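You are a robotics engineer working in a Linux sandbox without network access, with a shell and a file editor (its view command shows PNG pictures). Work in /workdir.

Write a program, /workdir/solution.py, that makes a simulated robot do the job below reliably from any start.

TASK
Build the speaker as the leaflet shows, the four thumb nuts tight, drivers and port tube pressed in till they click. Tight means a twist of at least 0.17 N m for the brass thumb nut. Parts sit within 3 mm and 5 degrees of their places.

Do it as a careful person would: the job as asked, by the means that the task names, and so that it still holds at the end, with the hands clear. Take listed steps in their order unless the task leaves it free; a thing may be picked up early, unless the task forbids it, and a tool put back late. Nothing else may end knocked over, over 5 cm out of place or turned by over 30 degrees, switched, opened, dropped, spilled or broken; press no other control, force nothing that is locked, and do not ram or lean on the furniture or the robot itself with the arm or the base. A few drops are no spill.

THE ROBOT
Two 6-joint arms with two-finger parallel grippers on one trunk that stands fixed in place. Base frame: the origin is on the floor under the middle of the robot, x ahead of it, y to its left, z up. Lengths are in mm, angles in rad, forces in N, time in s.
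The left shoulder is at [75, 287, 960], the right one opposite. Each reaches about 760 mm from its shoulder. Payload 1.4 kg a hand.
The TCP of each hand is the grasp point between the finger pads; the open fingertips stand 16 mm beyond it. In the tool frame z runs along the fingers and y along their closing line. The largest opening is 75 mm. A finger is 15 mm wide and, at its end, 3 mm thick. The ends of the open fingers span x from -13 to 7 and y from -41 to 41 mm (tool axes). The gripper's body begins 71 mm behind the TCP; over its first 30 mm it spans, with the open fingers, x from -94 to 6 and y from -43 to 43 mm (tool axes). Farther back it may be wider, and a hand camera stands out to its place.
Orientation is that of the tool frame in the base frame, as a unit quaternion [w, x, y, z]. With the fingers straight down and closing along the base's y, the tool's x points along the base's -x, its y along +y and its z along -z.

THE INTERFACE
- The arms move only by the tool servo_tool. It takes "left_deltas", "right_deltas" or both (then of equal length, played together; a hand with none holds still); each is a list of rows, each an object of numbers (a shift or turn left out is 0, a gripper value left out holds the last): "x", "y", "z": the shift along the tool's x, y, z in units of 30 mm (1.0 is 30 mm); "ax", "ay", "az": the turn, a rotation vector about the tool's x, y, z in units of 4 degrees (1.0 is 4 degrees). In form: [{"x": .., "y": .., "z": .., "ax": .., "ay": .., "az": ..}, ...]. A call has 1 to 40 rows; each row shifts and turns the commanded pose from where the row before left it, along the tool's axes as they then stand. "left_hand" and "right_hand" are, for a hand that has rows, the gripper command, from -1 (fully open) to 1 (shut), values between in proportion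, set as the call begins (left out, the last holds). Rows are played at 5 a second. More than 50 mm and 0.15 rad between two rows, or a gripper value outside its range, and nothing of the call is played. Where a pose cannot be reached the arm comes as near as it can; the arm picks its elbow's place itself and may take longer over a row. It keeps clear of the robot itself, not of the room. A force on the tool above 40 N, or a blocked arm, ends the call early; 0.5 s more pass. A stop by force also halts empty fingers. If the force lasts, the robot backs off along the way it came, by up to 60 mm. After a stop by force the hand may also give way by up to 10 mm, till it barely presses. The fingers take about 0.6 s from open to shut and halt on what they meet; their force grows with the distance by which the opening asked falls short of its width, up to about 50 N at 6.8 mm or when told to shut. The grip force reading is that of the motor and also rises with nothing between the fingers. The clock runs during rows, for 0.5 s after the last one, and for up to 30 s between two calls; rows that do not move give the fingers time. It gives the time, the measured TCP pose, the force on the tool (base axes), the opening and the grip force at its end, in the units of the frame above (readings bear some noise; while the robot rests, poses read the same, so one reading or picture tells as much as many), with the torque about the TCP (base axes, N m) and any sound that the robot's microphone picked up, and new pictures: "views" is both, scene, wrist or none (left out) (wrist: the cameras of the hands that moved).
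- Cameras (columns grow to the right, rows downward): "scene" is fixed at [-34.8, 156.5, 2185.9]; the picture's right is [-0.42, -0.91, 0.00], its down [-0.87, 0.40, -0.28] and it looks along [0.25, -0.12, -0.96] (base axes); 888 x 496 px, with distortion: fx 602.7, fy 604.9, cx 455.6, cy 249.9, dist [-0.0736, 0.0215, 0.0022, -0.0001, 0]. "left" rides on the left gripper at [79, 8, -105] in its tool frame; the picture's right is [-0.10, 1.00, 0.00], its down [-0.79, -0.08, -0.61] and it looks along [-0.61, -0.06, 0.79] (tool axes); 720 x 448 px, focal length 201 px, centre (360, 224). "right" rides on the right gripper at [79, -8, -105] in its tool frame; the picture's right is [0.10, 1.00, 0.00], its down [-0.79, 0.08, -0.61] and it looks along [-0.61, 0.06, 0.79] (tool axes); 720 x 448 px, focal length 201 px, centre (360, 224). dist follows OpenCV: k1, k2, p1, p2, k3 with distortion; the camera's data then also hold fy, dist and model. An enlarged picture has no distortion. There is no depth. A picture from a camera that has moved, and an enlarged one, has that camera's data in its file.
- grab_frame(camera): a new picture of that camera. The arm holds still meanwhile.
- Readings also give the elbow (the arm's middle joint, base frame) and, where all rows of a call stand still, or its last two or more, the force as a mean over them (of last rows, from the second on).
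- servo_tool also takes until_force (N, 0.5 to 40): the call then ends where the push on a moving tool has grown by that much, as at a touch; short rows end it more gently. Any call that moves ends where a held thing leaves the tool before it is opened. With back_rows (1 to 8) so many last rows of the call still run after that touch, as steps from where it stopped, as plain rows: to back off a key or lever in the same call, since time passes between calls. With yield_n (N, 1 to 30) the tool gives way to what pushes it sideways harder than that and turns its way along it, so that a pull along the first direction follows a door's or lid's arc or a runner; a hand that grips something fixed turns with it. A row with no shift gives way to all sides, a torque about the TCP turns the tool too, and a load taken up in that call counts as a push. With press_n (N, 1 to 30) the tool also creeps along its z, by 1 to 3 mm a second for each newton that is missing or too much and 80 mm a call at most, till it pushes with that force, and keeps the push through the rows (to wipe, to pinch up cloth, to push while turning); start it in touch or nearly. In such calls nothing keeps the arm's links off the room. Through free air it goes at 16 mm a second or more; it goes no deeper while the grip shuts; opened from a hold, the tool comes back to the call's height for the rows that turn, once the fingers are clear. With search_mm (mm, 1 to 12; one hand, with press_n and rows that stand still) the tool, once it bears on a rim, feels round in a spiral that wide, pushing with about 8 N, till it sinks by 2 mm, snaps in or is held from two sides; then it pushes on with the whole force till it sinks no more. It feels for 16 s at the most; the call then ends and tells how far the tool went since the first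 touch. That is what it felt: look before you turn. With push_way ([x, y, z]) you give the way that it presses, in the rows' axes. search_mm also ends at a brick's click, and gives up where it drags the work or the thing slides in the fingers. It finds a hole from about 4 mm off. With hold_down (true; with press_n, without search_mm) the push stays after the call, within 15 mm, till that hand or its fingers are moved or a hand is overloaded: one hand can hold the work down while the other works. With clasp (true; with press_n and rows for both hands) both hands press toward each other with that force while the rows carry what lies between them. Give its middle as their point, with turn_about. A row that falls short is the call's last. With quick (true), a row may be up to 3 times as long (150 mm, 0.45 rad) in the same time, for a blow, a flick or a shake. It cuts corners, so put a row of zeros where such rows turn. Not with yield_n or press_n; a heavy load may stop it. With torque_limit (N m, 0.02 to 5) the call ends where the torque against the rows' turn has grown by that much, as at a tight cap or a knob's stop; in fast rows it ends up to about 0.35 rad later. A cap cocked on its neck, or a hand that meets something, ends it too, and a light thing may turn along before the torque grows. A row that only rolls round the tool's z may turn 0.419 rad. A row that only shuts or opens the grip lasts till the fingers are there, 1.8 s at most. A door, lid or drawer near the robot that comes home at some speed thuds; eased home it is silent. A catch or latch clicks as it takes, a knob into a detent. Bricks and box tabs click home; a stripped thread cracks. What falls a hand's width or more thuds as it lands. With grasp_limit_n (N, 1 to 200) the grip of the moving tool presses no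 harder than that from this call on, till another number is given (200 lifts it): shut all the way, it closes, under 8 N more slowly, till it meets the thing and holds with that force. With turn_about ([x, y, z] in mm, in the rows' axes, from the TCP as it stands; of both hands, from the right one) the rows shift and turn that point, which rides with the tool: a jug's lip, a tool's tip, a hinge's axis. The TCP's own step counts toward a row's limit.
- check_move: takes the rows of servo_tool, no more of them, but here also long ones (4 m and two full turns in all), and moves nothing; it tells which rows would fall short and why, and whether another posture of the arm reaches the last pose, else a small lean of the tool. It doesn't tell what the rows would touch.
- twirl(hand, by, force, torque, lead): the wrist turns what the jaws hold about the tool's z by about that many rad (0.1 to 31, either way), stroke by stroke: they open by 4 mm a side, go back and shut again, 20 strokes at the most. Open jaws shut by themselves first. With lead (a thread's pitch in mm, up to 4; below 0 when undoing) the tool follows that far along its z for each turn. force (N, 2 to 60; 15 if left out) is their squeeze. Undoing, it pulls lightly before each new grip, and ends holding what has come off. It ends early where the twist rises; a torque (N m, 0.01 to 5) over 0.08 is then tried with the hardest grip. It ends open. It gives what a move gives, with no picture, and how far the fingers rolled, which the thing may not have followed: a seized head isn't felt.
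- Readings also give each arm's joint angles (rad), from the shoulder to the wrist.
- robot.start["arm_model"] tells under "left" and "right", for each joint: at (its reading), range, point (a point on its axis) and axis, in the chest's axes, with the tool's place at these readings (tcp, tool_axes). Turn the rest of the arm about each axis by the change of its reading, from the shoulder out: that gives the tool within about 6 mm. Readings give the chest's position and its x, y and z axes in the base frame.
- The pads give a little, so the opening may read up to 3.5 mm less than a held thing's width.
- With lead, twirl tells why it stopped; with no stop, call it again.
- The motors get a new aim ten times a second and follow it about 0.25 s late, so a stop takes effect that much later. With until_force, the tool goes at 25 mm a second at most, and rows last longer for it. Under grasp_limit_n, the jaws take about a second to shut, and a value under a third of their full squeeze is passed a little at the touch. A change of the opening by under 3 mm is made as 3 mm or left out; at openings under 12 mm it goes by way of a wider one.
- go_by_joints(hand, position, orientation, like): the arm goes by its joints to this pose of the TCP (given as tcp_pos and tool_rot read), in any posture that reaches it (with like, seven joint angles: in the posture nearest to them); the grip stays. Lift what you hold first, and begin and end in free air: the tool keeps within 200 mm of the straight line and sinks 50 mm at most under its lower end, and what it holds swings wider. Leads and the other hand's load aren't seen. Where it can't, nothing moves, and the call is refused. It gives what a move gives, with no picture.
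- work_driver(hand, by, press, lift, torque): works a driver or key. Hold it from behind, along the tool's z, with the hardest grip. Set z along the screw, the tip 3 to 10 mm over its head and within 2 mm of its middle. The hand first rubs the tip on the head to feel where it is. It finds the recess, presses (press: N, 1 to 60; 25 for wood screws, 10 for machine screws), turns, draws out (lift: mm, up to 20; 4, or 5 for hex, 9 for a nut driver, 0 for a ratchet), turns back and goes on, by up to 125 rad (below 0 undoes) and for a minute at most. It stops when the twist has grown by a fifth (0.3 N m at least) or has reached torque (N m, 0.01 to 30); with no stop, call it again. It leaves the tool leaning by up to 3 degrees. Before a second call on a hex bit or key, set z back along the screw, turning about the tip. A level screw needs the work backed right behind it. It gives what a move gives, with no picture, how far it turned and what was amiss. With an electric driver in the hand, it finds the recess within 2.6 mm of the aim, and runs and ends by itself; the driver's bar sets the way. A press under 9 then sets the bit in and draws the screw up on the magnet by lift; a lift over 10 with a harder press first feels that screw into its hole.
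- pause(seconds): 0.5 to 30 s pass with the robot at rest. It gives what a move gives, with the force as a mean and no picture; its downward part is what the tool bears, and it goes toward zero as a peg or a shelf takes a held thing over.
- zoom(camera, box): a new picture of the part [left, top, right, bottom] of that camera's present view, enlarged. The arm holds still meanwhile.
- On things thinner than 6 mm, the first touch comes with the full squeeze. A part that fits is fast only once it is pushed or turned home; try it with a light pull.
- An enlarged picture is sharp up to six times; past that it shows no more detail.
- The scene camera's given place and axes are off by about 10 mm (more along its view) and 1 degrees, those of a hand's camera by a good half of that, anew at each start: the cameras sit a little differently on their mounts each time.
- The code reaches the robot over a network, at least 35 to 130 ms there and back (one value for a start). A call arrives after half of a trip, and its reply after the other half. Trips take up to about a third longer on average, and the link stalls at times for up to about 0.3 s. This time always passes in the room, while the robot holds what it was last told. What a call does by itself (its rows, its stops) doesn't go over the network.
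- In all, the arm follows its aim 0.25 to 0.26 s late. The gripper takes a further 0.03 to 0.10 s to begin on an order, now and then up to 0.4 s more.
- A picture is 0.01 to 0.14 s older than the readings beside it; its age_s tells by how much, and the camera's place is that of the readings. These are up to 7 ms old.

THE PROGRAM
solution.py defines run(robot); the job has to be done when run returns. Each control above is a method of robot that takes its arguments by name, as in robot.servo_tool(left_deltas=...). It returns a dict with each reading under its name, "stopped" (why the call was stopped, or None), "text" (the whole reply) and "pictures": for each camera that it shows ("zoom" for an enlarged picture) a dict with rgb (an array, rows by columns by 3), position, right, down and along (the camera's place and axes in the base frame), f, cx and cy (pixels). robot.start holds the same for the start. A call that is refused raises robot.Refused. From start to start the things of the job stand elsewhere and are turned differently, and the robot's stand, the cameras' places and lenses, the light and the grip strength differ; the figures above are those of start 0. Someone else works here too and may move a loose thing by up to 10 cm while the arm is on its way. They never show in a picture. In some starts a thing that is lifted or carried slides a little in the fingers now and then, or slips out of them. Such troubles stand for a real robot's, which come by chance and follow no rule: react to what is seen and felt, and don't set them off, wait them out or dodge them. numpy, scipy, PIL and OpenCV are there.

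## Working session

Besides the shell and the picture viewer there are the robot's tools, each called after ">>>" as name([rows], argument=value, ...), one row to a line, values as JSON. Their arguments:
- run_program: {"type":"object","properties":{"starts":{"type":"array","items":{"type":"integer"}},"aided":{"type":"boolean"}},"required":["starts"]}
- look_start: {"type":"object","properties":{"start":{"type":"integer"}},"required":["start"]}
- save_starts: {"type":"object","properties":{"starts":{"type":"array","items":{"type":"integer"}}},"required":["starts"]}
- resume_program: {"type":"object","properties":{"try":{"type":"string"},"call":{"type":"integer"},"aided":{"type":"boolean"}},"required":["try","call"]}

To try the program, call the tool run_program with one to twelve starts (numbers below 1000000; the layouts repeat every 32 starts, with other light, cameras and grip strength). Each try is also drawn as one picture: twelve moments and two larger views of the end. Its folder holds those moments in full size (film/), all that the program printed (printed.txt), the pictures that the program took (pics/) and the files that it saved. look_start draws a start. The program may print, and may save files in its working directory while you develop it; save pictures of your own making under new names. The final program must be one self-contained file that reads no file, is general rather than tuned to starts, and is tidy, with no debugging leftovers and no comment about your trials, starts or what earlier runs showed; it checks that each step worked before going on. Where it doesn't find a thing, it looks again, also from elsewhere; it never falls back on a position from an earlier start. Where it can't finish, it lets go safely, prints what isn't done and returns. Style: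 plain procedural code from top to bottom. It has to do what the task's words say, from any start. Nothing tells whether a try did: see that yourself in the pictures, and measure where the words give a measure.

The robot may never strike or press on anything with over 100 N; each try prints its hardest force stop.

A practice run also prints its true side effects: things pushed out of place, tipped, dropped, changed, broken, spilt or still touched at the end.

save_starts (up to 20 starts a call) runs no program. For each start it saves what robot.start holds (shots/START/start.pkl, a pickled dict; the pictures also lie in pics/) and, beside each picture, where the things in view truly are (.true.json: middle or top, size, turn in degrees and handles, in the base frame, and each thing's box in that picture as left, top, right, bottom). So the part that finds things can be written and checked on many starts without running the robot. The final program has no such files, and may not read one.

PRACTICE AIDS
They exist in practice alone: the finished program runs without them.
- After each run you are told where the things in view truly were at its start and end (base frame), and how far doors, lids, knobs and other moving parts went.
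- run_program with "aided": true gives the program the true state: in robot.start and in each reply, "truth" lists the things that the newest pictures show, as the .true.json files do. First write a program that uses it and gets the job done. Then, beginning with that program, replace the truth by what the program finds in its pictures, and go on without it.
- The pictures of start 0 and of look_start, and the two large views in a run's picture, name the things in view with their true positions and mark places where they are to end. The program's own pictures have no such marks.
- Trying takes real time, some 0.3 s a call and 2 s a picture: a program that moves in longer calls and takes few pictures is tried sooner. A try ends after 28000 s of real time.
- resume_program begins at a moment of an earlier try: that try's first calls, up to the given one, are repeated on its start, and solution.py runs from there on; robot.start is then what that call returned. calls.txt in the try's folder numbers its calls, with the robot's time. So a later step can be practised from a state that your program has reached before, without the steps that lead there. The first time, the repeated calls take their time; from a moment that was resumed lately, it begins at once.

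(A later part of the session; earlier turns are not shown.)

>>> run_program(starts=[443,417,437,439,429,421,419,430,416,412,413,414], aided=true)

```text
start 443: the program ran to its end; ended at 1306 s after 573 calls; force stops 0; side effects: none; picture: runs/061_start443/film.png
truly, at the start (base frame, mm): speaker cabinet middle [419.0, -48.0, 794.0], turned -169.0 degrees; crossover middle [409.0, 115.0, 765.0], turned -144.0 degrees; window brace middle [426.0, 321.0, 782.0], turned -91.0 degrees; damping pad middle [328.0, 314.0, 768.0], turned -167.0 degrees; damping pad middle [342.0, 178.0, 768.0], turned -1.0 degrees; speaker baffle middle [542.0, 233.0, 768.0], turned -91.0 degrees; woofer middle [562.0, -304.0, 768.0], turned 118.0 degrees; woofer middle [308.0, -463.0, 768.0], turned -43.0 degrees; tweeter middle [382.0, -298.0, 761.0], turned 9.0 degrees; port tube middle [564.0, -513.0, 765.0], turned -106.0 degrees; brass thumb nut middle [468.0, -300.0, 755.0], turned 9.0 degrees; brass thumb nut middle [373.0, -374.0, 755.0], turned -169.0 degrees; brass thumb nut middle [615.0, -442.0, 747.0], turned 90.0 degrees; brass thumb nut middle [368.0, -538.0, 755.0], turned -145.0 degrees; cabinet parts board middle [454.0, 235.0, 753.0], turned -91.0 degrees; purple plug middle [552.0, 414.0, 747.0], turned -90.0 degrees
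truly, at the end (base frame, mm): speaker cabinet middle [316.0, -63.0, 794.0], turned -90.0 degrees; crossover middle [315.0, -26.0, 769.0], turned -90.0 degrees; window brace middle [315.0, -69.0, 789.0], turned -180.0 degrees; damping pad middle [316.0, -121.0, 775.0], turned -90.0 degrees; damping pad middle [313.0, 23.0, 775.0], turned -90.0 degrees; speaker baffle middle [315.0, -72.0, 831.0], turned -90.0 degrees; woofer middle [315.0, 11.0, 826.0], turned 180.0 degrees; woofer middle [315.0, -103.0, 826.0], turned 48.0 degrees; tweeter middle [315.0, -46.0, 833.0], turned 53.0 degrees; port tube middle [316.0, -164.0, 819.0], turned -29.0 degrees; brass thumb nut middle [356.0, -195.0, 844.0], turned 74.0 degrees; brass thumb nut middle [275.0, 53.0, 844.0], turned -80.0 degrees; brass thumb nut middle [355.0, 53.0, 844.0], turned 101.0 degrees; brass thumb nut middle [276.0, -195.0, 844.0], turned -62.0 degrees; driver parts board middle [441.0, -411.0, 746.0], turned -88.0 degrees; cabinet parts board middle [453.0, 235.0, 753.0], turned -91.0 degrees
The speaker is built.
JUDGE ['damping pad [ 0.  -3.  -0.1] y0 t0']
t 1305 real 1792 from 10:53

start 417: the program ran to its end; ended at 1569 s after 722 calls; force stops 0; side effects: none; picture: runs/061_start417/film.png
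truly, at the start (base frame, mm): speaker cabinet middle [419.0, -57.0, 794.0], turned -95.0 degrees; crossover middle [419.0, 214.0, 768.0], turned 160.0 degrees; window brace middle [393.0, 363.0, 782.0], turned -85.0 degrees; damping pad middle [313.0, 355.0, 768.0], turned -77.0 degrees; damping pad middle [319.0, 261.0, 768.0], turned 80.0 degrees; speaker baffle middle [518.0, 289.0, 768.0], turned -85.0 degrees; woofer middle [506.0, -288.0, 768.0], turned 44.0 degrees; woofer middle [356.0, -393.0, 768.0], turned 99.0 degrees; tweeter middle [553.0, -184.0, 753.0], turned 91.0 degrees; port tube middle [561.0, -492.0, 765.0], turned 138.0 degrees; brass thumb nut middle [322.0, -258.0, 755.0], turned 3.0 degrees; brass thumb nut middle [407.0, -298.0, 755.0], turned -144.0 degrees; brass thumb nut middle [424.0, -510.0, 755.0], turned -87.0 degrees; brass thumb nut middle [578.0, -409.0, 755.0], turned 133.0 degrees; cabinet parts board middle [431.0, 281.0, 753.0], turned -85.0 degrees; driver parts board middle [450.0, -388.0, 746.0], turned -93.0 degrees
truly, at the end (base frame, mm): speaker cabinet middle [314.0, -28.0, 794.0], turned -91.0 degrees; crossover middle [314.0, 9.0, 769.0], turned -91.0 degrees; window brace middle [313.0, -34.0, 789.0], turned 179.0 degrees; damping pad middle [312.0, -86.0, 775.0], turned -90.0 degrees; damping pad middle [312.0, 58.0, 775.0], turned 90.0 degrees; speaker baffle middle [314.0, -36.0, 831.0], turned -91.0 degrees; woofer middle [315.0, 47.0, 826.0], turned 40.0 degrees; woofer middle [313.0, -67.0, 826.0], turned 144.0 degrees; tweeter middle [314.0, -10.0, 833.0], turned -94.0 degrees; port tube middle [313.0, -128.0, 819.0], turned 83.0 degrees; brass thumb nut middle [352.0, -160.0, 844.0], turned -97.0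 degrees; brass thumb nut middle [275.0, 89.0, 844.0], turned -152.0 degrees; brass thumb nut middle [272.0, -159.0, 844.0], turned 18.0 degrees; brass thumb nut middle [355.0, 88.0, 844.0], turned 170.0 degrees; cabinet parts board middle [431.0, 281.0, 753.0], turned -85.0 degrees; driver parts board middle [450.0, -388.0, 746.0], turned -93.0 degrees
The speaker is built.
JUDGE ['damping pad [ 0.  -3.5 -0.1] y1 t0']
t 1569 real 2167 from 10:53

start 437: the program ran to its end; ended at 1629 s after 743 calls; force stops 0; side effects: none; picture: runs/061_start437/film.png
truly, at the start (base frame, mm): speaker cabinet middle [370.0, -79.0, 794.0], turned -178.0 degrees; crossover middle [355.0, 94.0, 767.0], turned -108.0 degrees; window brace middle [356.0, 248.0, 782.0], turned -92.0 degrees; damping pad middle [275.0, 226.0, 768.0], turned -2.0 degrees; damping pad middle [278.0, 92.0, 768.0], turned 149.0 degrees; speaker baffle middle [471.0, 158.0, 768.0], turned -92.0 degrees; woofer middle [522.0, -359.0, 768.0], turned 44.0 degrees; woofer middle [325.0, -494.0, 768.0], turned 160.0 degrees; tweeter middle [512.0, -216.0, 753.0], turned -57.0 degrees; port tube middle [377.0, -400.0, 765.0], turned -14.0 degrees; brass thumb nut middle [300.0, -286.0, 755.0], turned 7.0 degrees; brass thumb nut middle [364.0, -220.0, 747.0], turned 44.0 degrees; brass thumb nut middle [518.0, -465.0, 755.0], turned -95.0 degrees; brass thumb nut middle [248.0, -297.0, 755.0], turned -41.0 degrees; purple plug middle [502.0, 414.0, 747.0], turned -90.0 degrees; driver parts board middle [395.0, -412.0, 746.0], turned -90.0 degrees
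truly, at the end (base frame, mm): speaker cabinet middle [396.0, -76.0, 794.0], turned -178.0 degrees; crossover middle [433.0, -75.0, 769.0], turned -179.0 degrees; window brace middle [390.0, -76.0, 789.0], turned -88.0 degrees; damping pad middle [339.0, -78.0, 775.0], turned 2.0 degrees; damping pad middle [481.0, -73.0, 775.0], turned -179.0 degrees; speaker baffle middle [388.0, -76.0, 831.0], turned -178.0 degrees; woofer middle [471.0, -74.0, 826.0], turned -113.0 degrees; woofer middle [357.0, -77.0, 826.0], turned -54.0 degrees; tweeter middle [414.0, -75.0, 833.0], turned 47.0 degrees; port tube middle [296.0, -79.0, 819.0], turned -96.0 degrees; brass thumb nut middle [511.0, -33.0, 844.0], turned -57.0 degrees; brass thumb nut middle [265.0, -120.0, 844.0], turned 29.0 degrees; brass thumb nut middle [513.0, -113.0, 844.0], turned -105.0 degrees; brass thumb nut middle [263.0, -40.0, 844.0], turned 170.0 degrees; driver parts board middle [396.0, -412.0, 746.0], turned -90.0 degrees; blue plug middle [502.0, 444.0, 747.0], turned -90.0 degrees
The speaker is built.
JUDGE []
t 1629 real 2108 from 10:54

start 439: the program ran to its end; ended at 1679 s after 766 calls; force stops 0; side effects: none; picture: runs/061_start439/film.png
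truly, at the start (base frame, mm): speaker cabinet middle [470.0, -86.0, 794.0], turned -93.0 degrees; crossover middle [404.0, 159.0, 768.0], turned -59.0 degrees; window brace middle [408.0, 310.0, 782.0], turned -89.0 degrees; damping pad middle [326.0, 265.0, 768.0], turned 84.0 degrees; damping pad middle [330.0, 163.0, 768.0], turned 1.0 degrees; speaker baffle middle [527.0, 227.0, 768.0], turned -89.0 degrees; woofer middle [337.0, -202.0, 760.0], turned 39.0 degrees; woofer middle [445.0, -522.0, 768.0], turned -10.0 degrees; tweeter middle [435.0, -296.0, 761.0], turned -130.0 degrees; port tube middle [569.0, -520.0, 765.0], turned -78.0 degrees; brass thumb nut middle [628.0, -332.0, 747.0], turned 40.0 degrees; brass thumb nut middle [506.0, -314.0, 755.0], turned -31.0 degrees; brass thumb nut middle [272.0, -427.0, 750.0], turned 22.0 degrees; brass thumb nut middle [417.0, -398.0, 755.0], turned -172.0 degrees; driver parts board middle [443.0, -412.0, 746.0], turned -90.0 degrees; cabinet parts board middle [439.0, 225.0, 753.0], turned -89.0 degrees
truly, at the end (base frame, mm): speaker cabinet middle [389.0, -68.0, 794.0], turned -72.0 degrees; crossover middle [378.0, -33.0, 769.0], turned -72.0 degrees; window brace middle [392.0, -74.0, 789.0], turned 18.0 degrees; damping pad middle [408.0, -123.0, 775.0], turned -72.0 degrees; damping pad middle [363.0, 13.0, 775.0], turned -72.0 degrees; speaker baffle middle [392.0, -75.0, 831.0], turned -72.0 degrees; woofer middle [366.0, 4.0, 826.0], turned -168.0 degrees; woofer middle [401.0, -105.0, 826.0], turned 65.0 degrees; tweeter middle [384.0, -50.0, 833.0], turned -88.0 degrees; port tube middle [420.0, -163.0, 819.0], turned -103.0 degrees; brass thumb nut middle [392.0, 55.0, 844.0], turned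 64.0 degrees; brass thumb nut middle [468.0, -182.0, 844.0], turned -88.0 degrees; brass thumb nut middle [392.0, -206.0, 844.0], turned -6.0 degrees; brass thumb nut middle [316.0, 30.0, 844.0], turned -58.0 degrees; driver parts board middle [443.0, -412.0, 746.0], turned -90.0 degrees; cabinet parts board middle [439.0, 226.0, 753.0], turned -89.0 degrees
The speaker is built.
JUDGE []
t 1679 real 2242 from 10:53

start 429: the program ran to its end; ended at 1889 s after 823 calls; force stops 0; side effects: none; picture: runs/061_start429/film.png
truly, at the start (base frame, mm): speaker cabinet middle [510.0, 67.0, 794.0], turned -81.0 degrees; crossover middle [352.0, 218.0, 761.0], turned -14.0 degrees; window brace middle [415.0, 467.0, 782.0], turned -90.0 degrees; damping pad middle [320.0, 476.0, 768.0], turned 86.0 degrees; damping pad middle [346.0, 343.0, 768.0], turned -171.0 degrees; speaker baffle middle [533.0, 382.0, 768.0], turned -90.0 degrees; woofer middle [568.0, -214.0, 768.0], turned 163.0 degrees; woofer middle [386.0, -362.0, 768.0], turned 157.0 degrees; tweeter middle [369.0, -215.0, 761.0], turned -67.0 degrees; port tube middle [553.0, -306.0, 765.0], turned -119.0 degrees; brass thumb nut middle [504.0, -141.0, 755.0], turned 157.0 degrees; brass thumb nut middle [371.0, -52.0, 747.0], turned -111.0 degrees; brass thumb nut middle [379.0, -290.0, 755.0], turned -129.0 degrees; brass thumb nut middle [305.0, -383.0, 755.0], turned -174.0 degrees; driver parts board middle [430.0, -262.0, 746.0], turned -91.0 degrees; cabinet parts board middle [445.0, 382.0, 753.0], turned -90.0 degrees
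truly, at the end (base frame, mm): speaker cabinet middle [402.0, 97.0, 794.0], turned -134.0 degrees; crossover middle [428.0, 124.0, 769.0], turned -134.0 degrees; window brace middle [398.0, 93.0, 789.0], turned 136.0 degrees; damping pad middle [362.0, 57.0, 775.0], turned 46.0 degrees; damping pad middle [461.0, 161.0, 775.0], turned 46.0 degrees; speaker baffle middle [396.0, 91.0, 831.0], turned -134.0 degrees; woofer middle [454.0, 150.0, 826.0], turned -113.0 degrees; woofer middle [375.0, 68.0, 826.0], turned 142.0 degrees; tweeter middle [415.0, 109.0, 833.0], turned -15.0 degrees; port tube middle [332.0, 25.0, 819.0], turned -97.0 degrees; brass thumb nut middle [454.0, 208.0, 844.0], turned 99.0 degrees; brass thumb nut middle [338.0, -25.0, 844.0], turned 43.0 degrees; brass thumb nut middle [281.0, 30.0, 844.0], turned -107.0 degrees; brass thumb nut middle [512.0, 152.0, 844.0], turned 4.0 degrees; cabinet parts board middle [445.0, 382.0, 753.0], turned -90.0 degrees; driver parts board middle [430.0, -262.0, 746.0], turned -91.0 degrees
The speaker is built.
JUDGE ['damping pad [-1.  -2.  -0.1] y0 t0']
t 1888 real 2345 from 10:54

start 421: the program ran to its end; ended at 1373 s after 609 calls; force stops 0; side effects: none; picture: runs/061_start421/film.png
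truly, at the start (base frame, mm): speaker cabinet middle [321.0, -102.0, 794.0], turned 96.0 degrees; crossover middle [352.0, 207.0, 767.0], turned -92.0 degrees; window brace middle [373.0, 296.0, 782.0], turned -89.0 degrees; damping pad middle [293.0, 270.0, 768.0], turned 1.0 degrees; damping pad middle [283.0, 188.0, 768.0], turned 174.0 degrees; speaker baffle middle [492.0, 214.0, 768.0], turned -89.0 degrees; woofer middle [578.0, -365.0, 760.0], turned 60.0 degrees; woofer middle [353.0, -510.0, 768.0], turned -126.0 degrees; tweeter middle [359.0, -378.0, 761.0], turned 87.0 degrees; port tube middle [471.0, -530.0, 767.0], turned -67.0 degrees; brass thumb nut middle [271.0, -312.0, 755.0], turned 33.0 degrees; brass thumb nut middle [324.0, -322.0, 755.0], turned -72.0 degrees; brass thumb nut middle [249.0, -356.0, 755.0], turned 98.0 degrees; brass thumb nut middle [214.0, -537.0, 751.0], turned -90.0 degrees; driver parts board middle [395.0, -412.0, 746.0], turned -90.0 degrees; cabinet parts board middle [404.0, 212.0, 753.0], turned -89.0 degrees
truly, at the end (base frame, mm): speaker cabinet middle [308.0, -77.0, 794.0], turned -90.0 degrees; crossover middle [308.0, -40.0, 769.0], turned -90.0 degrees; window brace middle [309.0, -83.0, 789.0], turned 0.0 degrees; damping pad middle [310.0, -135.0, 775.0], turned 90.0 degrees; damping pad middle [309.0, 8.0, 775.0], turned 91.0 degrees; speaker baffle middle [309.0, -85.0, 831.0], turned -90.0 degrees; woofer middle [309.0, -116.0, 826.0], turned 169.0 degrees; woofer middle [308.0, -2.0, 826.0], turned 39.0 degrees; tweeter middle [308.0, -59.0, 833.0], turned -139.0 degrees; port tube middle [309.0, -177.0, 819.0], turned 138.0 degrees; brass thumb nut middle [267.0, 39.0, 844.0], turned 155.0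 degrees; brass thumb nut middle [349.0, -209.0, 844.0], turned 5.0 degrees; brass thumb nut middle [269.0, -209.0, 844.0], turned -18.0 degrees; brass thumb nut middle [347.0, 39.0, 844.0], turned 106.0 degrees; driver parts board middle [395.0, -412.0, 746.0], turned -90.0 degrees; blue plug middle [502.0, 444.0, 747.0], turned -90.0 degrees
The speaker is built.
JUDGE []
t 1373 real 1835 from 10:54

start 419: the program ran to its end; ended at 1492 s after 655 calls; force stops 0; side effects: none; picture: runs/061_start419/film.png
truly, at the start (base frame, mm): speaker cabinet middle [411.0, 36.0, 794.0], turned 30.0 degrees; crossover middle [431.0, 254.0, 762.0], turned 18.0 degrees; window brace middle [415.0, 429.0, 782.0], turned -90.0 degrees; damping pad middle [336.0, 420.0, 768.0], turned 112.0 degrees; damping pad middle [349.0, 327.0, 768.0], turned -27.0 degrees; speaker baffle middle [533.0, 344.0, 768.0], turned -90.0 degrees; woofer middle [312.0, -216.0, 768.0], turned 1.0 degrees; woofer middle [316.0, -394.0, 768.0], turned 1.0 degrees; tweeter middle [543.0, -280.0, 761.0], turned -161.0 degrees; port tube middle [461.0, -339.0, 765.0], turned -42.0 degrees; brass thumb nut middle [473.0, -199.0, 755.0], turned 163.0 degrees; brass thumb nut middle [424.0, -144.0, 747.0], turned -53.0 degrees; brass thumb nut middle [360.0, -321.0, 755.0], turned 179.0 degrees; brass thumb nut middle [610.0, -331.0, 750.0], turned -149.0 degrees; driver parts board middle [440.0, -324.0, 746.0], turned -92.0 degrees; cabinet parts board middle [445.0, 344.0, 753.0], turned -90.0 degrees
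truly, at the end (base frame, mm): speaker cabinet middle [344.0, 61.0, 794.0], turned -90.0 degrees; crossover middle [344.0, 98.0, 769.0], turned -90.0 degrees; window brace middle [343.0, 55.0, 789.0], turned 180.0 degrees; damping pad middle [343.0, 4.0, 775.0], turned 90.0 degrees; damping pad middle [344.0, 148.0, 775.0], turned -90.0 degrees; speaker baffle middle [344.0, 53.0, 831.0], turned -90.0 degrees; woofer middle [344.0, 136.0, 826.0], turned 109.0 degrees; woofer middle [345.0, 22.0, 826.0], turned 56.0 degrees; tweeter middle [344.0, 79.0, 833.0], turned -73.0 degrees; port tube middle [345.0, -39.0, 819.0], turned -34.0 degrees; brass thumb nut middle [304.0, 177.0, 844.0], turned 89.0 degrees; brass thumb nut middle [384.0, -70.0, 844.0], turned 48.0 degrees; brass thumb nut middle [304.0, -71.0, 844.0], turned -92.0 degrees; brass thumb nut middle [384.0, 178.0, 844.0], turned -161.0 degrees; cabinet parts board middle [445.0, 344.0, 753.0], turned -90.0 degrees; driver parts board middle [440.0, -324.0, 746.0], turned -92.0 degrees
The speaker is built.
JUDGE []
t 1491 real 1973 from 10:53

start 430: the program ran to its end; ended at 1550 s after 686 calls; force stops 0; side effects: none; picture: runs/061_start430/film.png
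truly, at the start (base frame, mm): speaker cabinet middle [407.0, 132.0, 794.0], turned 153.0 degrees; crossover middle [357.0, 395.0, 770.0], turned -94.0 degrees; window brace middle [365.0, 514.0, 782.0], turned -94.0 degrees; damping pad middle [282.0, 475.0, 768.0], turned 65.0 degrees; damping pad middle [278.0, 342.0, 768.0], turned 158.0 degrees; speaker baffle middle [477.0, 421.0, 768.0], turned -94.0 degrees; woofer middle [302.0, -166.0, 768.0], turned -174.0 degrees; woofer middle [514.0, -217.0, 768.0], turned -18.0 degrees; tweeter middle [441.0, -118.0, 761.0], turned 130.0 degrees; port tube middle [527.0, -292.0, 765.0], turned -74.0 degrees; brass thumb nut middle [324.0, -96.0, 755.0], turned -95.0 degrees; brass thumb nut middle [332.0, -52.0, 747.0], turned -141.0 degrees; brass thumb nut middle [496.0, -362.0, 750.0], turned 115.0 degrees; brass thumb nut middle [456.0, -302.0, 755.0], turned -62.0 degrees; driver parts board middle [395.0, -212.0, 746.0], turned -90.0 degrees; cabinet parts board middle [389.0, 428.0, 753.0], turned -94.0 degrees
truly, at the end (base frame, mm): speaker cabinet middle [411.0, 120.0, 794.0], turned -120.0 degrees; crossover middle [429.0, 152.0, 769.0], turned -120.0 degrees; window brace middle [408.0, 115.0, 789.0], turned 150.0 degrees; damping pad middle [384.0, 69.0, 775.0], turned 61.0 degrees; damping pad middle [453.0, 195.0, 775.0], turned 60.0 degrees; speaker baffle middle [407.0, 113.0, 831.0], turned -120.0 degrees; woofer middle [449.0, 185.0, 826.0], turned 16.0 degrees; woofer middle [392.0, 86.0, 826.0], turned -122.0 degrees; tweeter middle [420.0, 135.0, 833.0], turned 34.0 degrees; port tube middle [362.0, 33.0, 819.0], turned -141.0 degrees; brass thumb nut middle [435.0, 241.0, 844.0], turned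 -32.0 degrees; brass thumb nut middle [380.0, -14.0, 844.0], turned -25.0 degrees; brass thumb nut middle [504.0, 201.0, 844.0], turned -160.0 degrees; brass thumb nut middle [311.0, 26.0, 844.0], turned -84.0 degrees; cabinet parts board middle [389.0, 428.0, 753.0], turned -94.0 degrees; driver parts board middle [395.0, -212.0, 746.0], turned -90.0 degrees
The speaker is built.
JUDGE []
t 1550 real 2074 from 10:52

start 416: the program ran to its end; ended at 1822 s after 789 calls; force stops 0; side effects: none; picture: runs/061_start416/film.png
truly, at the start (base frame, mm): speaker cabinet middle [454.0, 77.0, 794.0], turned -23.0 degrees; crossover middle [404.0, 330.0, 770.0], turned -93.0 degrees; window brace middle [410.0, 450.0, 782.0], turned -93.0 degrees; damping pad middle [304.0, 425.0, 768.0], turned -1.0 degrees; damping pad middle [333.0, 296.0, 768.0], turned -48.0 degrees; speaker baffle middle [524.0, 359.0, 768.0], turned -93.0 degrees; woofer middle [582.0, -135.0, 768.0], turned 2.0 degrees; woofer middle [354.0, -269.0, 768.0], turned -169.0 degrees; tweeter middle [392.0, -106.0, 761.0], turned -171.0 degrees; port tube middle [560.0, -326.0, 765.0], turned 170.0 degrees; brass thumb nut middle [493.0, -86.0, 755.0], turned 40.0 degrees; brass thumb nut middle [510.0, -184.0, 755.0], turned 102.0 degrees; brass thumb nut middle [384.0, -332.0, 755.0], turned -133.0 degrees; brass thumb nut middle [445.0, -208.0, 755.0], turned -19.0 degrees; driver parts board middle [445.0, -212.0, 746.0], turned -90.0 degrees; cabinet parts board middle [436.0, 363.0, 753.0], turned -93.0 degrees
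truly, at the end (base frame, mm): speaker cabinet middle [397.0, 134.0, 794.0], turned -14.0 degrees; crossover middle [362.0, 143.0, 769.0], turned -14.0 degrees; window brace middle [403.0, 133.0, 789.0], turned 76.0 degrees; damping pad middle [452.0, 120.0, 775.0], turned 166.0 degrees; damping pad middle [313.0, 156.0, 775.0], turned -14.0 degrees; speaker baffle middle [405.0, 132.0, 831.0], turned -14.0 degrees; woofer middle [325.0, 152.0, 826.0], turned 44.0 degrees; woofer middle [435.0, 125.0, 826.0], turned 126.0 degrees; tweeter middle [380.0, 138.0, 833.0], turned -155.0 degrees; port tube middle [495.0, 111.0, 819.0], turned -22.0 degrees; brass thumb nut middle [275.0, 123.0, 844.0], turned -29.0 degrees; brass thumb nut middle [535.0, 142.0, 844.0], turned -63.0 degrees; brass thumb nut middle [294.0, 201.0, 844.0], turned -15.0 degrees; brass thumb nut middle [516.0, 64.0, 844.0], turned 145.0 degrees; cabinet parts board middle [436.0, 363.0, 753.0], turned -93.0 degrees
The speaker is built.
JUDGE []
t 1822 real 2291 from 10:53

start 412: the program ran to its end; ended at 1702 s after 716 calls; force stops 0; side effects: none; picture: runs/061_start412/film.png
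truly, at the start (base frame, mm): speaker cabinet middle [432.0, 127.0, 794.0], turned -2.0 degrees; crossover middle [390.0, 287.0, 762.0], turned 129.0 degrees; window brace middle [414.0, 462.0, 782.0], turned -93.0 degrees; damping pad middle [335.0, 374.0, 768.0], turned -109.0 degrees; damping pad middle [318.0, 305.0, 768.0], turned -177.0 degrees; speaker baffle middle [527.0, 371.0, 768.0], turned -93.0 degrees; woofer middle [558.0, -182.0, 768.0], turned 165.0 degrees; woofer middle [342.0, -373.0, 768.0], turned 174.0 degrees; tweeter middle [480.0, -176.0, 761.0], turned 49.0 degrees; port tube middle [512.0, -281.0, 765.0], turned -106.0 degrees; brass thumb nut middle [310.0, -186.0, 755.0], turned -61.0 degrees; brass thumb nut middle [340.0, -227.0, 755.0], turned -90.0 degrees; brass thumb nut middle [275.0, -275.0, 750.0], turned -146.0 degrees; brass thumb nut middle [425.0, -242.0, 755.0], turned -1.0 degrees; driver parts board middle [445.0, -262.0, 746.0], turned -90.0 degrees; cabinet parts board middle [439.0, 376.0, 753.0], turned -93.0 degrees
truly, at the end (base frame, mm): speaker cabinet middle [338.0, 82.0, 794.0], turned -90.0 degrees; crossover middle [339.0, 120.0, 769.0], turned -90.0 degrees; window brace middle [339.0, 77.0, 789.0], turned 180.0 degrees; damping pad middle [338.0, 25.0, 775.0], turned -90.0 degrees; damping pad middle [341.0, 167.0, 775.0], turned -91.0 degrees; speaker baffle middle [339.0, 74.0, 831.0], turned -90.0 degrees; woofer middle [339.0, 157.0, 826.0], turned -159.0 degrees; woofer middle [338.0, 43.0, 826.0], turned -154.0 degrees; tweeter middle [339.0, 100.0, 833.0], turned 68.0 degrees; port tube middle [338.0, -18.0, 819.0], turned -125.0 degrees; brass thumb nut middle [377.0, -50.0, 844.0],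 turned -70.0 degrees; brass thumb nut middle [299.0, 199.0, 844.0], turned -130.0 degrees; brass thumb nut middle [379.0, 198.0, 844.0], turned -54.0 degrees; brass thumb nut middle [297.0, -49.0, 844.0], turned 63.0 degrees; cabinet parts board middle [440.0, 376.0, 753.0], turned -93.0 degrees; driver parts board middle [445.0, -262.0, 746.0], turned -90.0 degrees
The speaker is built.
JUDGE ['damping pad [ 1.   3.  -0.1] y-1 t0']
t 1701 real 2098 from 10:54

start 413: the program ran to its end; ended at 2667 s after 1129 calls; force stops 0; side effects: speaker bass port is still touched; picture: runs/061_start413/film.png
truly, at the start (base frame, mm): speaker cabinet middle [470.0, 117.0, 794.0], turned 86.0 degrees; crossover middle [357.0, 308.0, 766.0], turned 92.0 degrees; window brace middle [357.0, 529.0, 782.0], turned -91.0 degrees; damping pad middle [271.0, 538.0, 768.0], turned 135.0 degrees; damping pad middle [273.0, 339.0, 768.0], turned 0.0 degrees; speaker baffle middle [474.0, 443.0, 768.0], turned -91.0 degrees; woofer middle [338.0, -18.0, 760.0], turned 136.0 degrees; woofer middle [414.0, -314.0, 768.0], turned -74.0 degrees; tweeter middle [359.0, -157.0, 761.0], turned 136.0 degrees; port tube middle [506.0, -180.0, 765.0], turned 151.0 degrees; brass thumb nut middle [480.0, -51.0, 751.0], turned 178.0 degrees; brass thumb nut middle [419.0, -128.0, 755.0], turned -122.0 degrees; brass thumb nut middle [252.0, -188.0, 755.0], turned 152.0 degrees; brass thumb nut middle [330.0, -319.0, 755.0], turned -79.0 degrees; cabinet parts board middle [386.0, 444.0, 753.0], turned -91.0 degrees; driver parts board middle [395.0, -212.0, 746.0], turned -90.0 degrees
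truly, at the end (base frame, mm): speaker cabinet middle [399.0, 198.0, 794.0], turned -177.0 degrees; crossover middle [435.0, 200.0, 769.0], turned -177.0 degrees; window brace middle [392.0, 199.0, 789.0], turned 93.0 degrees; damping pad middle [340.0, 197.0, 775.0], turned 4.0 degrees; damping pad middle [483.0, 203.0, 775.0], turned 3.0 degrees; speaker baffle middle [390.0, 198.0, 831.0], turned -177.0 degrees; woofer middle [473.0, 202.0, 826.0], turned 171.0 degrees; woofer middle [359.0, 197.0, 826.0], turned -16.0 degrees; tweeter middle [416.0, 200.0, 833.0], turned 174.0 degrees; port tube middle [330.0, -270.0, 796.0], turned -42.0 degrees; brass thumb nut middle [269.0, 152.0, 844.0], turned 32.0 degrees; brass thumb nut middle [513.0, 243.0, 844.0], turned -38.0 degrees; brass thumb nut middle [516.0, 164.0, 844.0], turned 165.0 degrees; brass thumb nut middle [265.0, 232.0, 844.0], turned -74.0 degrees; driver parts board middle [395.0, -212.0, 746.0], turned -90.0 degrees; cabinet parts board middle [386.0, 444.0, 753.0], turned -91.0 degrees
r side in box])['pictures']['zoom']
              ~~~~^^^^^^^^^^^^^^^^^^^^^^^^^^^^^^^^^^^^^^^^^^^^^^^^^^^^^^^^^^
  File "solution.py", line 2024, in call
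    if time.time()-T0>LIMIT: raise RuntimeError('dev limit')
                             ^^^^^^^^^^^^^^^^^^^^^^^^^^^^^^^
RuntimeError: dev limit

t 2667 real 3001 from 10:53

start 414: the program ran to its end; ended at 1466 s after 640 calls; force stops 0; side effects: none; picture: runs/061_start414/film.png
truly, at the start (base frame, mm): speaker cabinet middle [439.0, 9.0, 794.0], turned -99.0 degrees; crossover middle [365.0, 297.0, 770.0], turned -90.0 degrees; window brace middle [365.0, 417.0, 782.0], turned -90.0 degrees; damping pad middle [293.0, 373.0, 768.0], turned 160.0 degrees; damping pad middle [298.0, 214.0, 768.0], turned 92.0 degrees; speaker baffle middle [483.0, 332.0, 768.0], turned -90.0 degrees; woofer middle [301.0, -131.0, 760.0], turned 159.0 degrees; woofer middle [419.0, -428.0, 768.0], turned 90.0 degrees; tweeter middle [291.0, -214.0, 761.0], turned -89.0 degrees; port tube middle [419.0, -311.0, 765.0], turned -129.0 degrees; brass thumb nut middle [509.0, -261.0, 755.0], turned 167.0 degrees; brass thumb nut middle [436.0, -198.0, 755.0], turned -177.0 degrees; brass thumb nut middle [490.0, -306.0, 755.0], turned 39.0 degrees; brass thumb nut middle [340.0, -337.0, 755.0], turned -138.0 degrees; driver parts board middle [395.0, -312.0, 746.0], turned -90.0 degrees; cabinet parts board middle [395.0, 332.0, 753.0], turned -90.0 degrees
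truly, at the end (base frame, mm): speaker cabinet middle [360.0, 29.0, 794.0], turned -73.0 degrees; crossover middle [349.0, 64.0, 769.0], turned -73.0 degrees; window brace middle [361.0, 23.0, 789.0], turned -163.0 degrees; damping pad middle [377.0, -25.0, 775.0], turned 107.0 degrees; damping pad middle [335.0, 110.0, 775.0], turned 107.0 degrees; speaker baffle middle [363.0, 21.0, 831.0], turned -73.0 degrees; woofer middle [339.0, 100.0, 826.0], turned -40.0 degrees; woofer middle [373.0, -9.0, 826.0], turned 101.0 degrees; tweeter middle [356.0, 46.0, 833.0], turned -150.0 degrees; port tube middle [391.0, -67.0, 819.0], turned -64.0 degrees; brass thumb nut middle [288.0, 127.0, 844.0], turned 162.0 degrees; brass thumb nut middle [438.0, -85.0, 844.0], turned -111.0 degrees; brass thumb nut middle [364.0, 151.0, 844.0], turned 90.0 degrees; brass thumb nut middle [362.0, -109.0, 844.0], turned 44.0 degrees; cabinet parts board middle [395.0, 332.0, 753.0], turned -90.0 degrees; driver parts board middle [395.0, -312.0, 746.0], turned -90.0 degrees
The speaker is built.
JUDGE []
t 1465 real 2035 from 10:52
```

```bash
cd /workdir; grep -nE "CHECKPOINT|TAKE|taken|FORGET|REPLAN|INSPECT|inspected|PRINT|SET DOWN|STOP" runs/061_start413/note.txt | cut -d: -f2- | cut -c1-200 | awk '/fill port/{p=1} p' | head -90; python3 dev/sumry.py 061 | cut -c1-250
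```

```text
2629 #1119 CHECKPOINT fill port tube real 2971 cpu 309
2634 #1121 TAKE port tube (526.3 -207.5 765.2 y-53.3 t83.5) right span 37.8 (520.7 -203.5 776.4 y148.6 t14.2) merit 0.07 stop (320.3 -252.9 767.6 y90.0 t85.0)
2661 #1128   taken F [-0.2  0.2 -0.9] T [0.03 0.01 0.02] w 36.6 g 59.2 
2661 #1128 SET DOWN (320.3 -252.9 767.6 y90.0 t85.0)
061_start412: CAl CRl> CRl. PAl. PAl. BRl... BAl.. NUr.. NUr> NUl.. NUr.. NUr> NUr> NUr> (#327 lost TU)~C+ NUr> NUl... T T T T WOr.P WOr.P TWr.P TUr>+ TUr>+ TUr>+ TUr.P <#715 The speaker is built.> 1702sTraceback (most recent call last):
  File "/workdir/dev/sumry.py", line 21, in <module>
    print(out[:900],w[0]+'s')
                    ~^^^
IndexError: list index out of range
```

```bash
cd /workdir && grep -E "CHECKPOINT|TAKE|FORGET|REPLAN|INSPECT|inspected|PRINT|SET DOWN|STOP|LOOK|tight|pressed" runs/061_start413/note.txt | cut -c1-170 | sed 's/  */ /g' | head -150
```

```text
0 #0 LOOK ROUND left 0
36 #15 LOOK ROUND right 0
99 #32 CHECKPOINT cabinet real 144 cpu 25
102 #34 TAKE cabinet (477.3 108.7 825.0 y83.5 t0.0) left span 19 (431.4 108.2 813.0 y83.5 t7.0) merit 0.96 final (395.3 185.4 825.0 y180.0 t0.0)
121 #41 SET DOWN (395.3 185.4 825.0 y180.0 t0.0)
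135 #48 CHECKPOINT cabinet real 201 cpu 30
141 #50 CHECKPOINT fill crossover real 220 cpu 32
146 #52 TAKE crossover (370.7 296.4 754.2 y89.7 t1.1) left span 24 (369.7 299.1 782.8 y99.4 t13.8) merit 0.65 final (443.3 182.8 757.5 y-179.6 t0.0)
154 #54 FORGET crossover (370.7 296.4 754.2 y89.7 t1.1)
154 #54 REPLAN
154 #54 CHECKPOINT fill crossover real 233 cpu 33
161 #56 INSPECT crossover (366.0 344.0 765.9 y0.0 t0.0)
178 #62 inspected True (378.8 339.1 763.2 y81.0 t0.4) up 1.00 TRUE ['364 351 762 y83 t0']
191 #64 TAKE crossover (378.8 339.1 751.3 y81.0 t0.4) left span 24 (378.7 341.9 780.0 y90.9 t13.6) merit 0.63 final (443.3 182.8 757.5 y-179.6 t0.0)
227 #84 CHECKPOINT fill damping pad real 329 cpu 41
233 #86 TAKE damping pad (288.3 331.0 767.5 y-2.7 t1.8) left span 30 (287.1 313.4 793.7 y-92.5 t15.6) merit 0.33 final (492.8 184.4 779.1 y-179.5 t0.0)
292 #122 PRINT the damping pad is off its place; trying again
294 #124 LOOK AGAIN
294 #125 CHECKPOINT fill damping pad real 423 cpu 43
304 #128 TAKE damping pad (491.7 185.7 774.9 y-179.6 t0.2) left span 30 (491.8 190.0 801.1 y90.4 t21.0) merit 0.12 final (493.1 183.8 779.1 y-179.7 t0.0)
344 #148 PRINT the damping pad is off its place; trying again
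346 #150 LOOK AGAIN
346 #151 CHECKPOINT fill damping pad real 488 cpu 51
353 #153 TAKE damping pad (491.9 186.0 774.9 y-179.1 t0.2) left span 30 (492.1 181.7 801.1 y-89.2 t21.1) merit 0.17 final (493.0 184.1 779.1 y-179.6 t0.0)
396 #172 PRINT the damping pad is off its place; trying again
398 #174 LOOK AGAIN
398 #175 CHECKPOINT fill damping pad real 554 cpu 60
408 #178 TAKE damping pad (491.3 186.4 774.9 y-179.6 t0.2) left span 30 (491.4 190.6 801.1 y90.5 t20.9) merit 0.06 final (493.1 184.2 779.1 y-179.6 t0.0)
451 #197 CHECKPOINT fill damping pad real 623 cpu 74
458 #199 TAKE damping pad (293.1 529.5 768.4 y132.0 t2.4) left span 30 (282.7 519.0 795.0 y-138.0 t2.4) merit 0.96 final (349.0 183.2 779.1 y-179.5 t0.0)
496 #221 PRINT the damping pad is off its place; trying again
498 #223 LOOK AGAIN
498 #224 CHECKPOINT fill damping pad real 683 cpu 75
506 #226 TAKE damping pad (346.4 187.3 775.5 y-179.4 t0.1) left span 30 (346.2 202.7 802.4 y90.6 t6.9) merit 0.99 final (348.0 184.2 779.1 y-179.6 t0.0)
540 #246 CHECKPOINT fill window brace real 733 cpu 76
550 #249 TAKE window brace (379.1 517.6 782.1 y87.3 t0.9) left span 9 (379.3 519.0 817.0 y-92.7 t7.9) merit 0.97 final (399.7 183.9 789.0 y-89.6 t0.0)
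636 #297 CHECKPOINT fill baffle real 871 cpu 80
648 #300 TAKE baffle (491.1 426.2 774.0 y-93.0 t0.0) left span 17 (489.7 426.7 779.4 y177.0 t7.0) merit 0.95 final (397.8 184.5 837.0 y-179.6 t0.0)
711 #338 CHECKPOINT fill thumb nut real 972 cpu 81
720 #341 TAKE thumb nut (481.1 -59.1 749.4 y-11.7 t89.7) left span 23.9 (481.1 -55.6 757.9 y84.3 t45.3) merit 0.20 stop (230.3 82.1 756.5 y-90.0 t20.0)
746 #347 SET DOWN (230.3 82.1 756.5 y-90.0 t20.0)
759 #355 CHECKPOINT fill thumb nut real 1033 cpu 95
767 #357 TAKE thumb nut (229.1 77.7 753.5 y-92.1 t4.8) left span 23.9 (229.5 76.4 760.5 y87.3 t6.8) merit 0.89 final (274.1 143.3 857.5 y-134.4 t0.0)
904 #440 CHECKPOINT fill thumb nut real 1258 cpu 97
916 #443 TAKE thumb nut (415.2 -145.3 761.6 y4.8 t4.2) right span 23.9 (415.0 -142.7 768.4 y-85.2 t10.8) merit 0.36 stop (276.5 34.2 756.5 y135.0 t20.0)
944 #450 SET DOWN (276.5 34.2 756.5 y135.0 t20.0)
957 #458 CHECKPOINT fill thumb nut real 1313 cpu 109
965 #460 TAKE thumb nut (274.4 38.4 754.6 y139.4 t0.4) left span 23.9 (275.9 38.9 761.5 y-160.5 t7.8) merit 0.83 final (523.1 228.0 857.5 y105.6 t0.0)
1078 #527 CHECKPOINT fill thumb nut real 1479 cpu 111
1084 #529 TAKE thumb nut (247.3 -195.3 763.0 y-5.5 t0.9) right span 23.9 (250.4 -194.8 769.6 y-170.3 t14.8) merit 0.40 stop (318.6 35.4 756.5 y-0.0 t20.0)
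1114 #536 SET DOWN (318.6 35.4 756.5 y-0.0 t20.0)
1116 #537 STOP servo_tool stopped in row 9 (right hand): the held thing left the tool; the commanded pose is now the measured one
1116 #537 PRINT stopped in row 9 (right hand): the held thing left the tool; the commanded pose is now the measured one; trying again
1116 #537 FORGET thumb nut (321.1 -12.9 818.2 y2.2 t16.8)
1120 #540 LOOK AGAIN
1120 #541 CHECKPOINT fill thumb nut real 1526 cpu 126
1128 #543 INSPECT thumb nut (334.0 -68.0 747.5 y0.0 t0.0)
1147 #549 inspected True (324.5 -65.8 750.0 y-46.1 t46.6) up 0.69 TRUE ['267 151 850 y72 t0', '511 243 850 y-2 t0', '326 -54 750 y155 t47', '330 -319 755 y-78 t0']
1157 #551 INSPECT thumb nut (317.0 -327.6 756.9 y0.0 t0.0)
1185 #557 inspected True (317.9 -327.1 754.6 y-134.5 t0.3) up 1.00 TRUE ['267 151 850 y72 t0', '511 243 850 y-2 t0', '326 -54 750 y155 t47', '330 -319 755 y-78 t0']
1185 #557 TAKE thumb nut (317.9 -327.0 762.1 y-134.5 t0.3) right span 23.9 (319.4 -326.6 769.0 y-164.5 t7.8) merit 0.43 stop (275.3 80.4 755.0 y-45.0 t0.0)
1210 #563 SET DOWN (275.3 80.4 755.0 y-45.0 t0.0)
1223 #571 CHECKPOINT fill thumb nut real 1635 cpu 158
1232 #573 INSPECT thumb nut (279.0 80.1 746.5 y0.0 t0.0)
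1252 #579 inspected True (278.9 80.2 747.9 y135.1 t0.6) up 1.00 TRUE ['267 151 850 y72 t0', '511 243 850 y-2 t0', '326 -54 750 y155 t47', '272 90 747 y-140 t0']
1252 #579 TAKE thumb nut (279.0 80.2 755.4 y135.1 t0.6) left span 23.9 (279.8 81.7 762.3 y60.1 t8.1) merit 0.98 final (273.7 220.8 857.5 y-14.5 t0.0)
1300 #602 CHECKPOINT fill thumb nut real 1713 cpu 162
1306 #604 TAKE thumb nut (327.3 -70.5 755.2 y-46.1 t46.6) left span 27.228161494820142 (324.9 -64.1 769.9 y75.0 t5.0) merit 1.00 stop (235.1 77.7 755.3 y-16.1 t46.6)
1330 #609 PRINT the thumb nut was missed; trying again
1330 #609 FORGET thumb nut (335.2 -72.6 755.4 y-46.1 t46.6)
1335 #612 LOOK AGAIN
1335 #613 CHECKPOINT fill thumb nut real 1751 cpu 175
1343 #615 INSPECT thumb nut (338.0 -72.0 747.5 y0.0 t0.0)
1374 #622 inspected True (328.7 -68.2 752.5 y146.8 t89.5) up -0.01 TRUE ['267 151 850 y72 t0', '511 243 850 y-2 t0', '329 -59 751 y-100 t90', '263 231 850 y-34 t0']
1383 #624 TAKE thumb nut (336.0 -69.8 752.4 y146.8 t89.5) right span 15 (327.3 -75.0 762.3 y-102.1 t35.2) merit 0.04 stop (281.8 -148.4 760.0 y60.0 t90.0)
1408 #630 STOP servo_tool stopped in row 6 (right hand): the held thing left the tool; the commanded pose is now the measured one
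1408 #630 PRINT stopped in row 6 (right hand): the held thing left the tool; the commanded pose is now the measured one; trying again
1408 #630 FORGET thumb nut (330.0 -72.5 795.1 y78.1 t89.5)
1412 #633 LOOK AGAIN
1412 #634 CHECKPOINT fill thumb nut real 1818 cpu 192
1419 #636 INSPECT thumb nut (330.0 -60.0 747.5 y0.0 t0.0)
1440 #642 inspected True (320.8 -59.4 750.7 y146.5 t89.0) up -0.02 TRUE ['267 151 850 y72 t0', '511 243 850 y-2 t0', '323 -47 752 y88 t90', '263 231 850 y-34 t0']
1449 #644 TAKE thumb nut (328.3 -59.9 750.6 y146.5 t89.0) right span 17.76104875418264 (317.1 -73.1 764.8 y-105.0 t45.0) merit 1.00 stop (506.6 -13.8 751.5 y116.5 t89.0)
1476 #650 SET DOWN (506.6 -13.8 751.5 y116.5 t89.0)
1488 #658 CHECKPOINT fill thumb nut real 1889 cpu 212
1495 #660 INSPECT thumb nut (501.5 -6.7 750.1 y0.0 t0.0)
1521 #667 inspected True (502.1 -3.2 751.6 y43.2 t90.0) up 0.00 TRUE ['267 151 850 y72 t0', '511 243 850 y-2 t0', '501 14 751 y50 t90', '263 231 850 y-34 t0']
1521 #667 TAKE thumb nut (507.7 -8.3 751.6 y43.2 t90.0) right span 15 (498.6 -7.0 762.5 y-132.4 t25.4) merit 0.06 stop (275.3 -197.1 760.0 y-0.0 t90.0)
1554 #674 SET DOWN (275.3 -197.1 760.0 y-0.0 t90.0)
1567 #682 CHECKPOINT fill thumb nut real 1961 cpu 227
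1574 #684 INSPECT thumb nut (280.3 -189.1 760.0 y0.0 t0.0)
1592 #690 inspected True (281.1 -189.3 759.6 y-129.8 t89.4) up 0.01 TRUE ['267 151 850 y72 t0', '511 243 850 y-2 t0', '287 -180 759 y2 t90', '263 231 850 y-34 t0']
1592 #690 TAKE thumb nut (281.1 -196.8 759.6 y-129.8 t89.4) right span 23.9 (281.2 -197.7 770.1 y90.1 t29.4) merit 0.16 stop (410.3 82.1 756.5 y90.0 t20.0)
1621 #696 SET DOWN (410.3 82.1 756.5 y90.0 t20.0)
1638 #705 CHECKPOINT fill thumb nut real 2028 cpu 244
1646 #707 INSPECT thumb nut (412.8 76.2 748.2 y0.0 t0.0)
1668 #714 inspected True (408.8 78.8 746.2 y42.6 t0.5) up 1.00 TRUE ['267 151 850 y72 t0', '511 243 850 y-2 t0', '406 92 747 y159 t0', '263 231 850 y-34 t0']
1668 #714 TAKE thumb nut (408.9 78.8 753.7 y42.6 t0.5) left span 23.9 (406.7 76.7 760.3 y42.5 t14.5) merit 0.67 final (521.9 147.2 857.5 y90.6 t0.0)
1686 #721 STOP servo_tool stopped in row 6 (left hand): the held thing left the tool; the commanded pose is now the measured one
1686 #721 PRINT stopped in row 6 (left hand): the held thing left the tool; the commanded pose is now the measured one; trying again
1686 #721 FORGET thumb nut (411.1 98.0 845.3 y-120.2 t3.8)
1690 #724 LOOK AGAIN
1690 #725 CHECKPOINT fill thumb nut real 2064 cpu 249
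1701 #728 INSPECT thumb nut (398.0 112.0 747.5 y0.0 t0.0)
1728 #735 inspected True (396.6 109.7 747.7 y-41.7 t0.4) up -1.00 TRUE ['267 151 850 y72 t0', '511 243 850 y-2 t0', '391 122 747 y-72 t180', '263 231 850 y-34 t0']
1738 #737 TAKE thumb nut (396.6 109.7 740.2 y-41.7 t0.4) right span 23.9 (397.1 101.1 757.1 y-86.8 t45.4) merit 0.01 stop (320.3 -331.3 759.3 y-90.0 t75.0)
1764 #743 SET DOWN (320.3 -331.3 759.3 y-90.0 t75.0)
1778 #751 CHECKPOINT fill thumb nut real 2138 cpu 267
1787 #753 INSPECT thumb nut (321.8 -320.2 759.8 y0.0 t0.0)
1804 #759 inspected True (323.9 -315.6 760.1 y95.3 t89.7) up -0.01 TRUE ['267 151 850 y72 t0', '511 243 850 y-2 t0', '334 -308 759 y0 t90', '263 231 850 y-34 t0']
1804 #759 TAKE thumb nut (323.7 -323.1 760.0 y95.3 t89.7) right span 23.9 (323.6 -325.4 769.5 y88.4 t37.8) merit 0.16 stop (411.5 36.6 756.5 y45.0 t20.0)
1834 #765 SET DOWN (411.5 36.6 756.5 y45.0 t20.0)
1848 #773 CHECKPOINT fill thumb nut real 2203 cpu 284
1856 #775 INSPECT thumb nut (405.9 32.2 747.7 y0.0 t0.0)
1884 #782 inspected True (403.6 36.4 745.5 y-141.6 t0.5) up 1.00 TRUE ['267 151 850 y72 t0', '511 243 850 y-2 t0', '403 47 747 y-155 t0', '263 231 850 y-34 t0']
1884 #782 TAKE thumb nut (403.7 36.3 753.0 y-141.6 t0.5) left span 23.9 (402.7 35.0 759.8 y53.3 t7.8) merit 0.66 final (523.9 145.8 857.5 y-134.5 t0.0)
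2007 #854 CHECKPOINT tighten real 2378 cpu 290
2092 #877 STOP servo_tool stopped in row 5 (left hand): the torque grew by the amount asked; the commanded pose is now the measured one
2112 #893 tight True
2112 #893 CHECKPOINT tighten real 2526 cpu 291
2205 #926 STOP servo_tool stopped in row 10 (left hand): the torque grew by the amount asked; the commanded pose is now the measured one
2223 #939 tight True
2223 #939 CHECKPOINT tighten real 2635 cpu 292
2306 #962 STOP servo_tool stopped in row 5 (left hand): the torque grew by the amount asked; the commanded pose is now the measured one
2324 #977 tight True
2324 #977 CHECKPOINT tighten real 2734 cpu 293
2409 #1002 STOP servo_tool stopped in row 10 (left hand): the torque grew by the amount asked; the commanded pose is now the measured one
2429 #1017 tight True
2429 #1017 CHECKPOINT fill woofer real 2825 cpu 294
2435 #1019 TAKE woofer (336.6 -27.0 778.5 y7.4 t0.1) left span 58.0 (335.7 -25.7 787.4 y127.4 t7.4) merit 0.89 final (485.0 185.5 849.0 y-14.6 t0.0)
2466 #1037 CHECKPOINT press woofer real 2850 cpu 296
2481 #1045 pressed True
2481 #1045 CHECKPOINT fill woofer real 2862 cpu 296
2487 #1047 TAKE woofer (402.7 -323.6 787.0 y-3.9 t1.9) right span 58.0 (402.5 -323.4 796.0 y131.1 t1.9) merit 0.44 stop (275.3 35.4 781.0 y-30.0 t0.0)
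2510 #1054 SET DOWN (275.3 35.4 781.0 y-30.0 t0.0)
2523 #1062 CHECKPOINT fill woofer real 2891 cpu 305
2531 #1064 TAKE woofer (274.6 34.3 780.6 y-33.7 t0.8) left span 58.0 (273.5 35.6 789.5 y131.3 t8.3) merit 0.98 final (370.0 184.8 849.0 y-14.6 t0.0)
2565 #1083 CHECKPOINT press woofer real 2918 cpu 307
2578 #1091 pressed True
2578 #1091 CHECKPOINT fill tweeter real 2929 cpu 307
2584 #1093 TAKE tweeter (353.4 -163.6 773.1 y-7.0 t1.6) left span 42.0 (350.7 -160.1 781.3 y128.0 t20.9) merit 0.41 final (424.6 186.1 849.0 y-14.6 t0.0)
2616 #1112 CHECKPOINT press tweeter real 2960 cpu 309
2629 #1119 pressed True
2629 #1119 CHECKPOINT fill port tube real 2971 cpu 309
2634 #1121 TAKE port tube (526.3 -207.5 765.2 y-53.3 t83.5) right span 37.8 (520.7 -203.5 776.4 y148.6 t14.2) merit 0.07 stop (320.3 -252.9 767.6 y90.0 t85.0)
2661 #1128 SET DOWN (320.3 -252.9 767.6 y90.0 t85.0)
```

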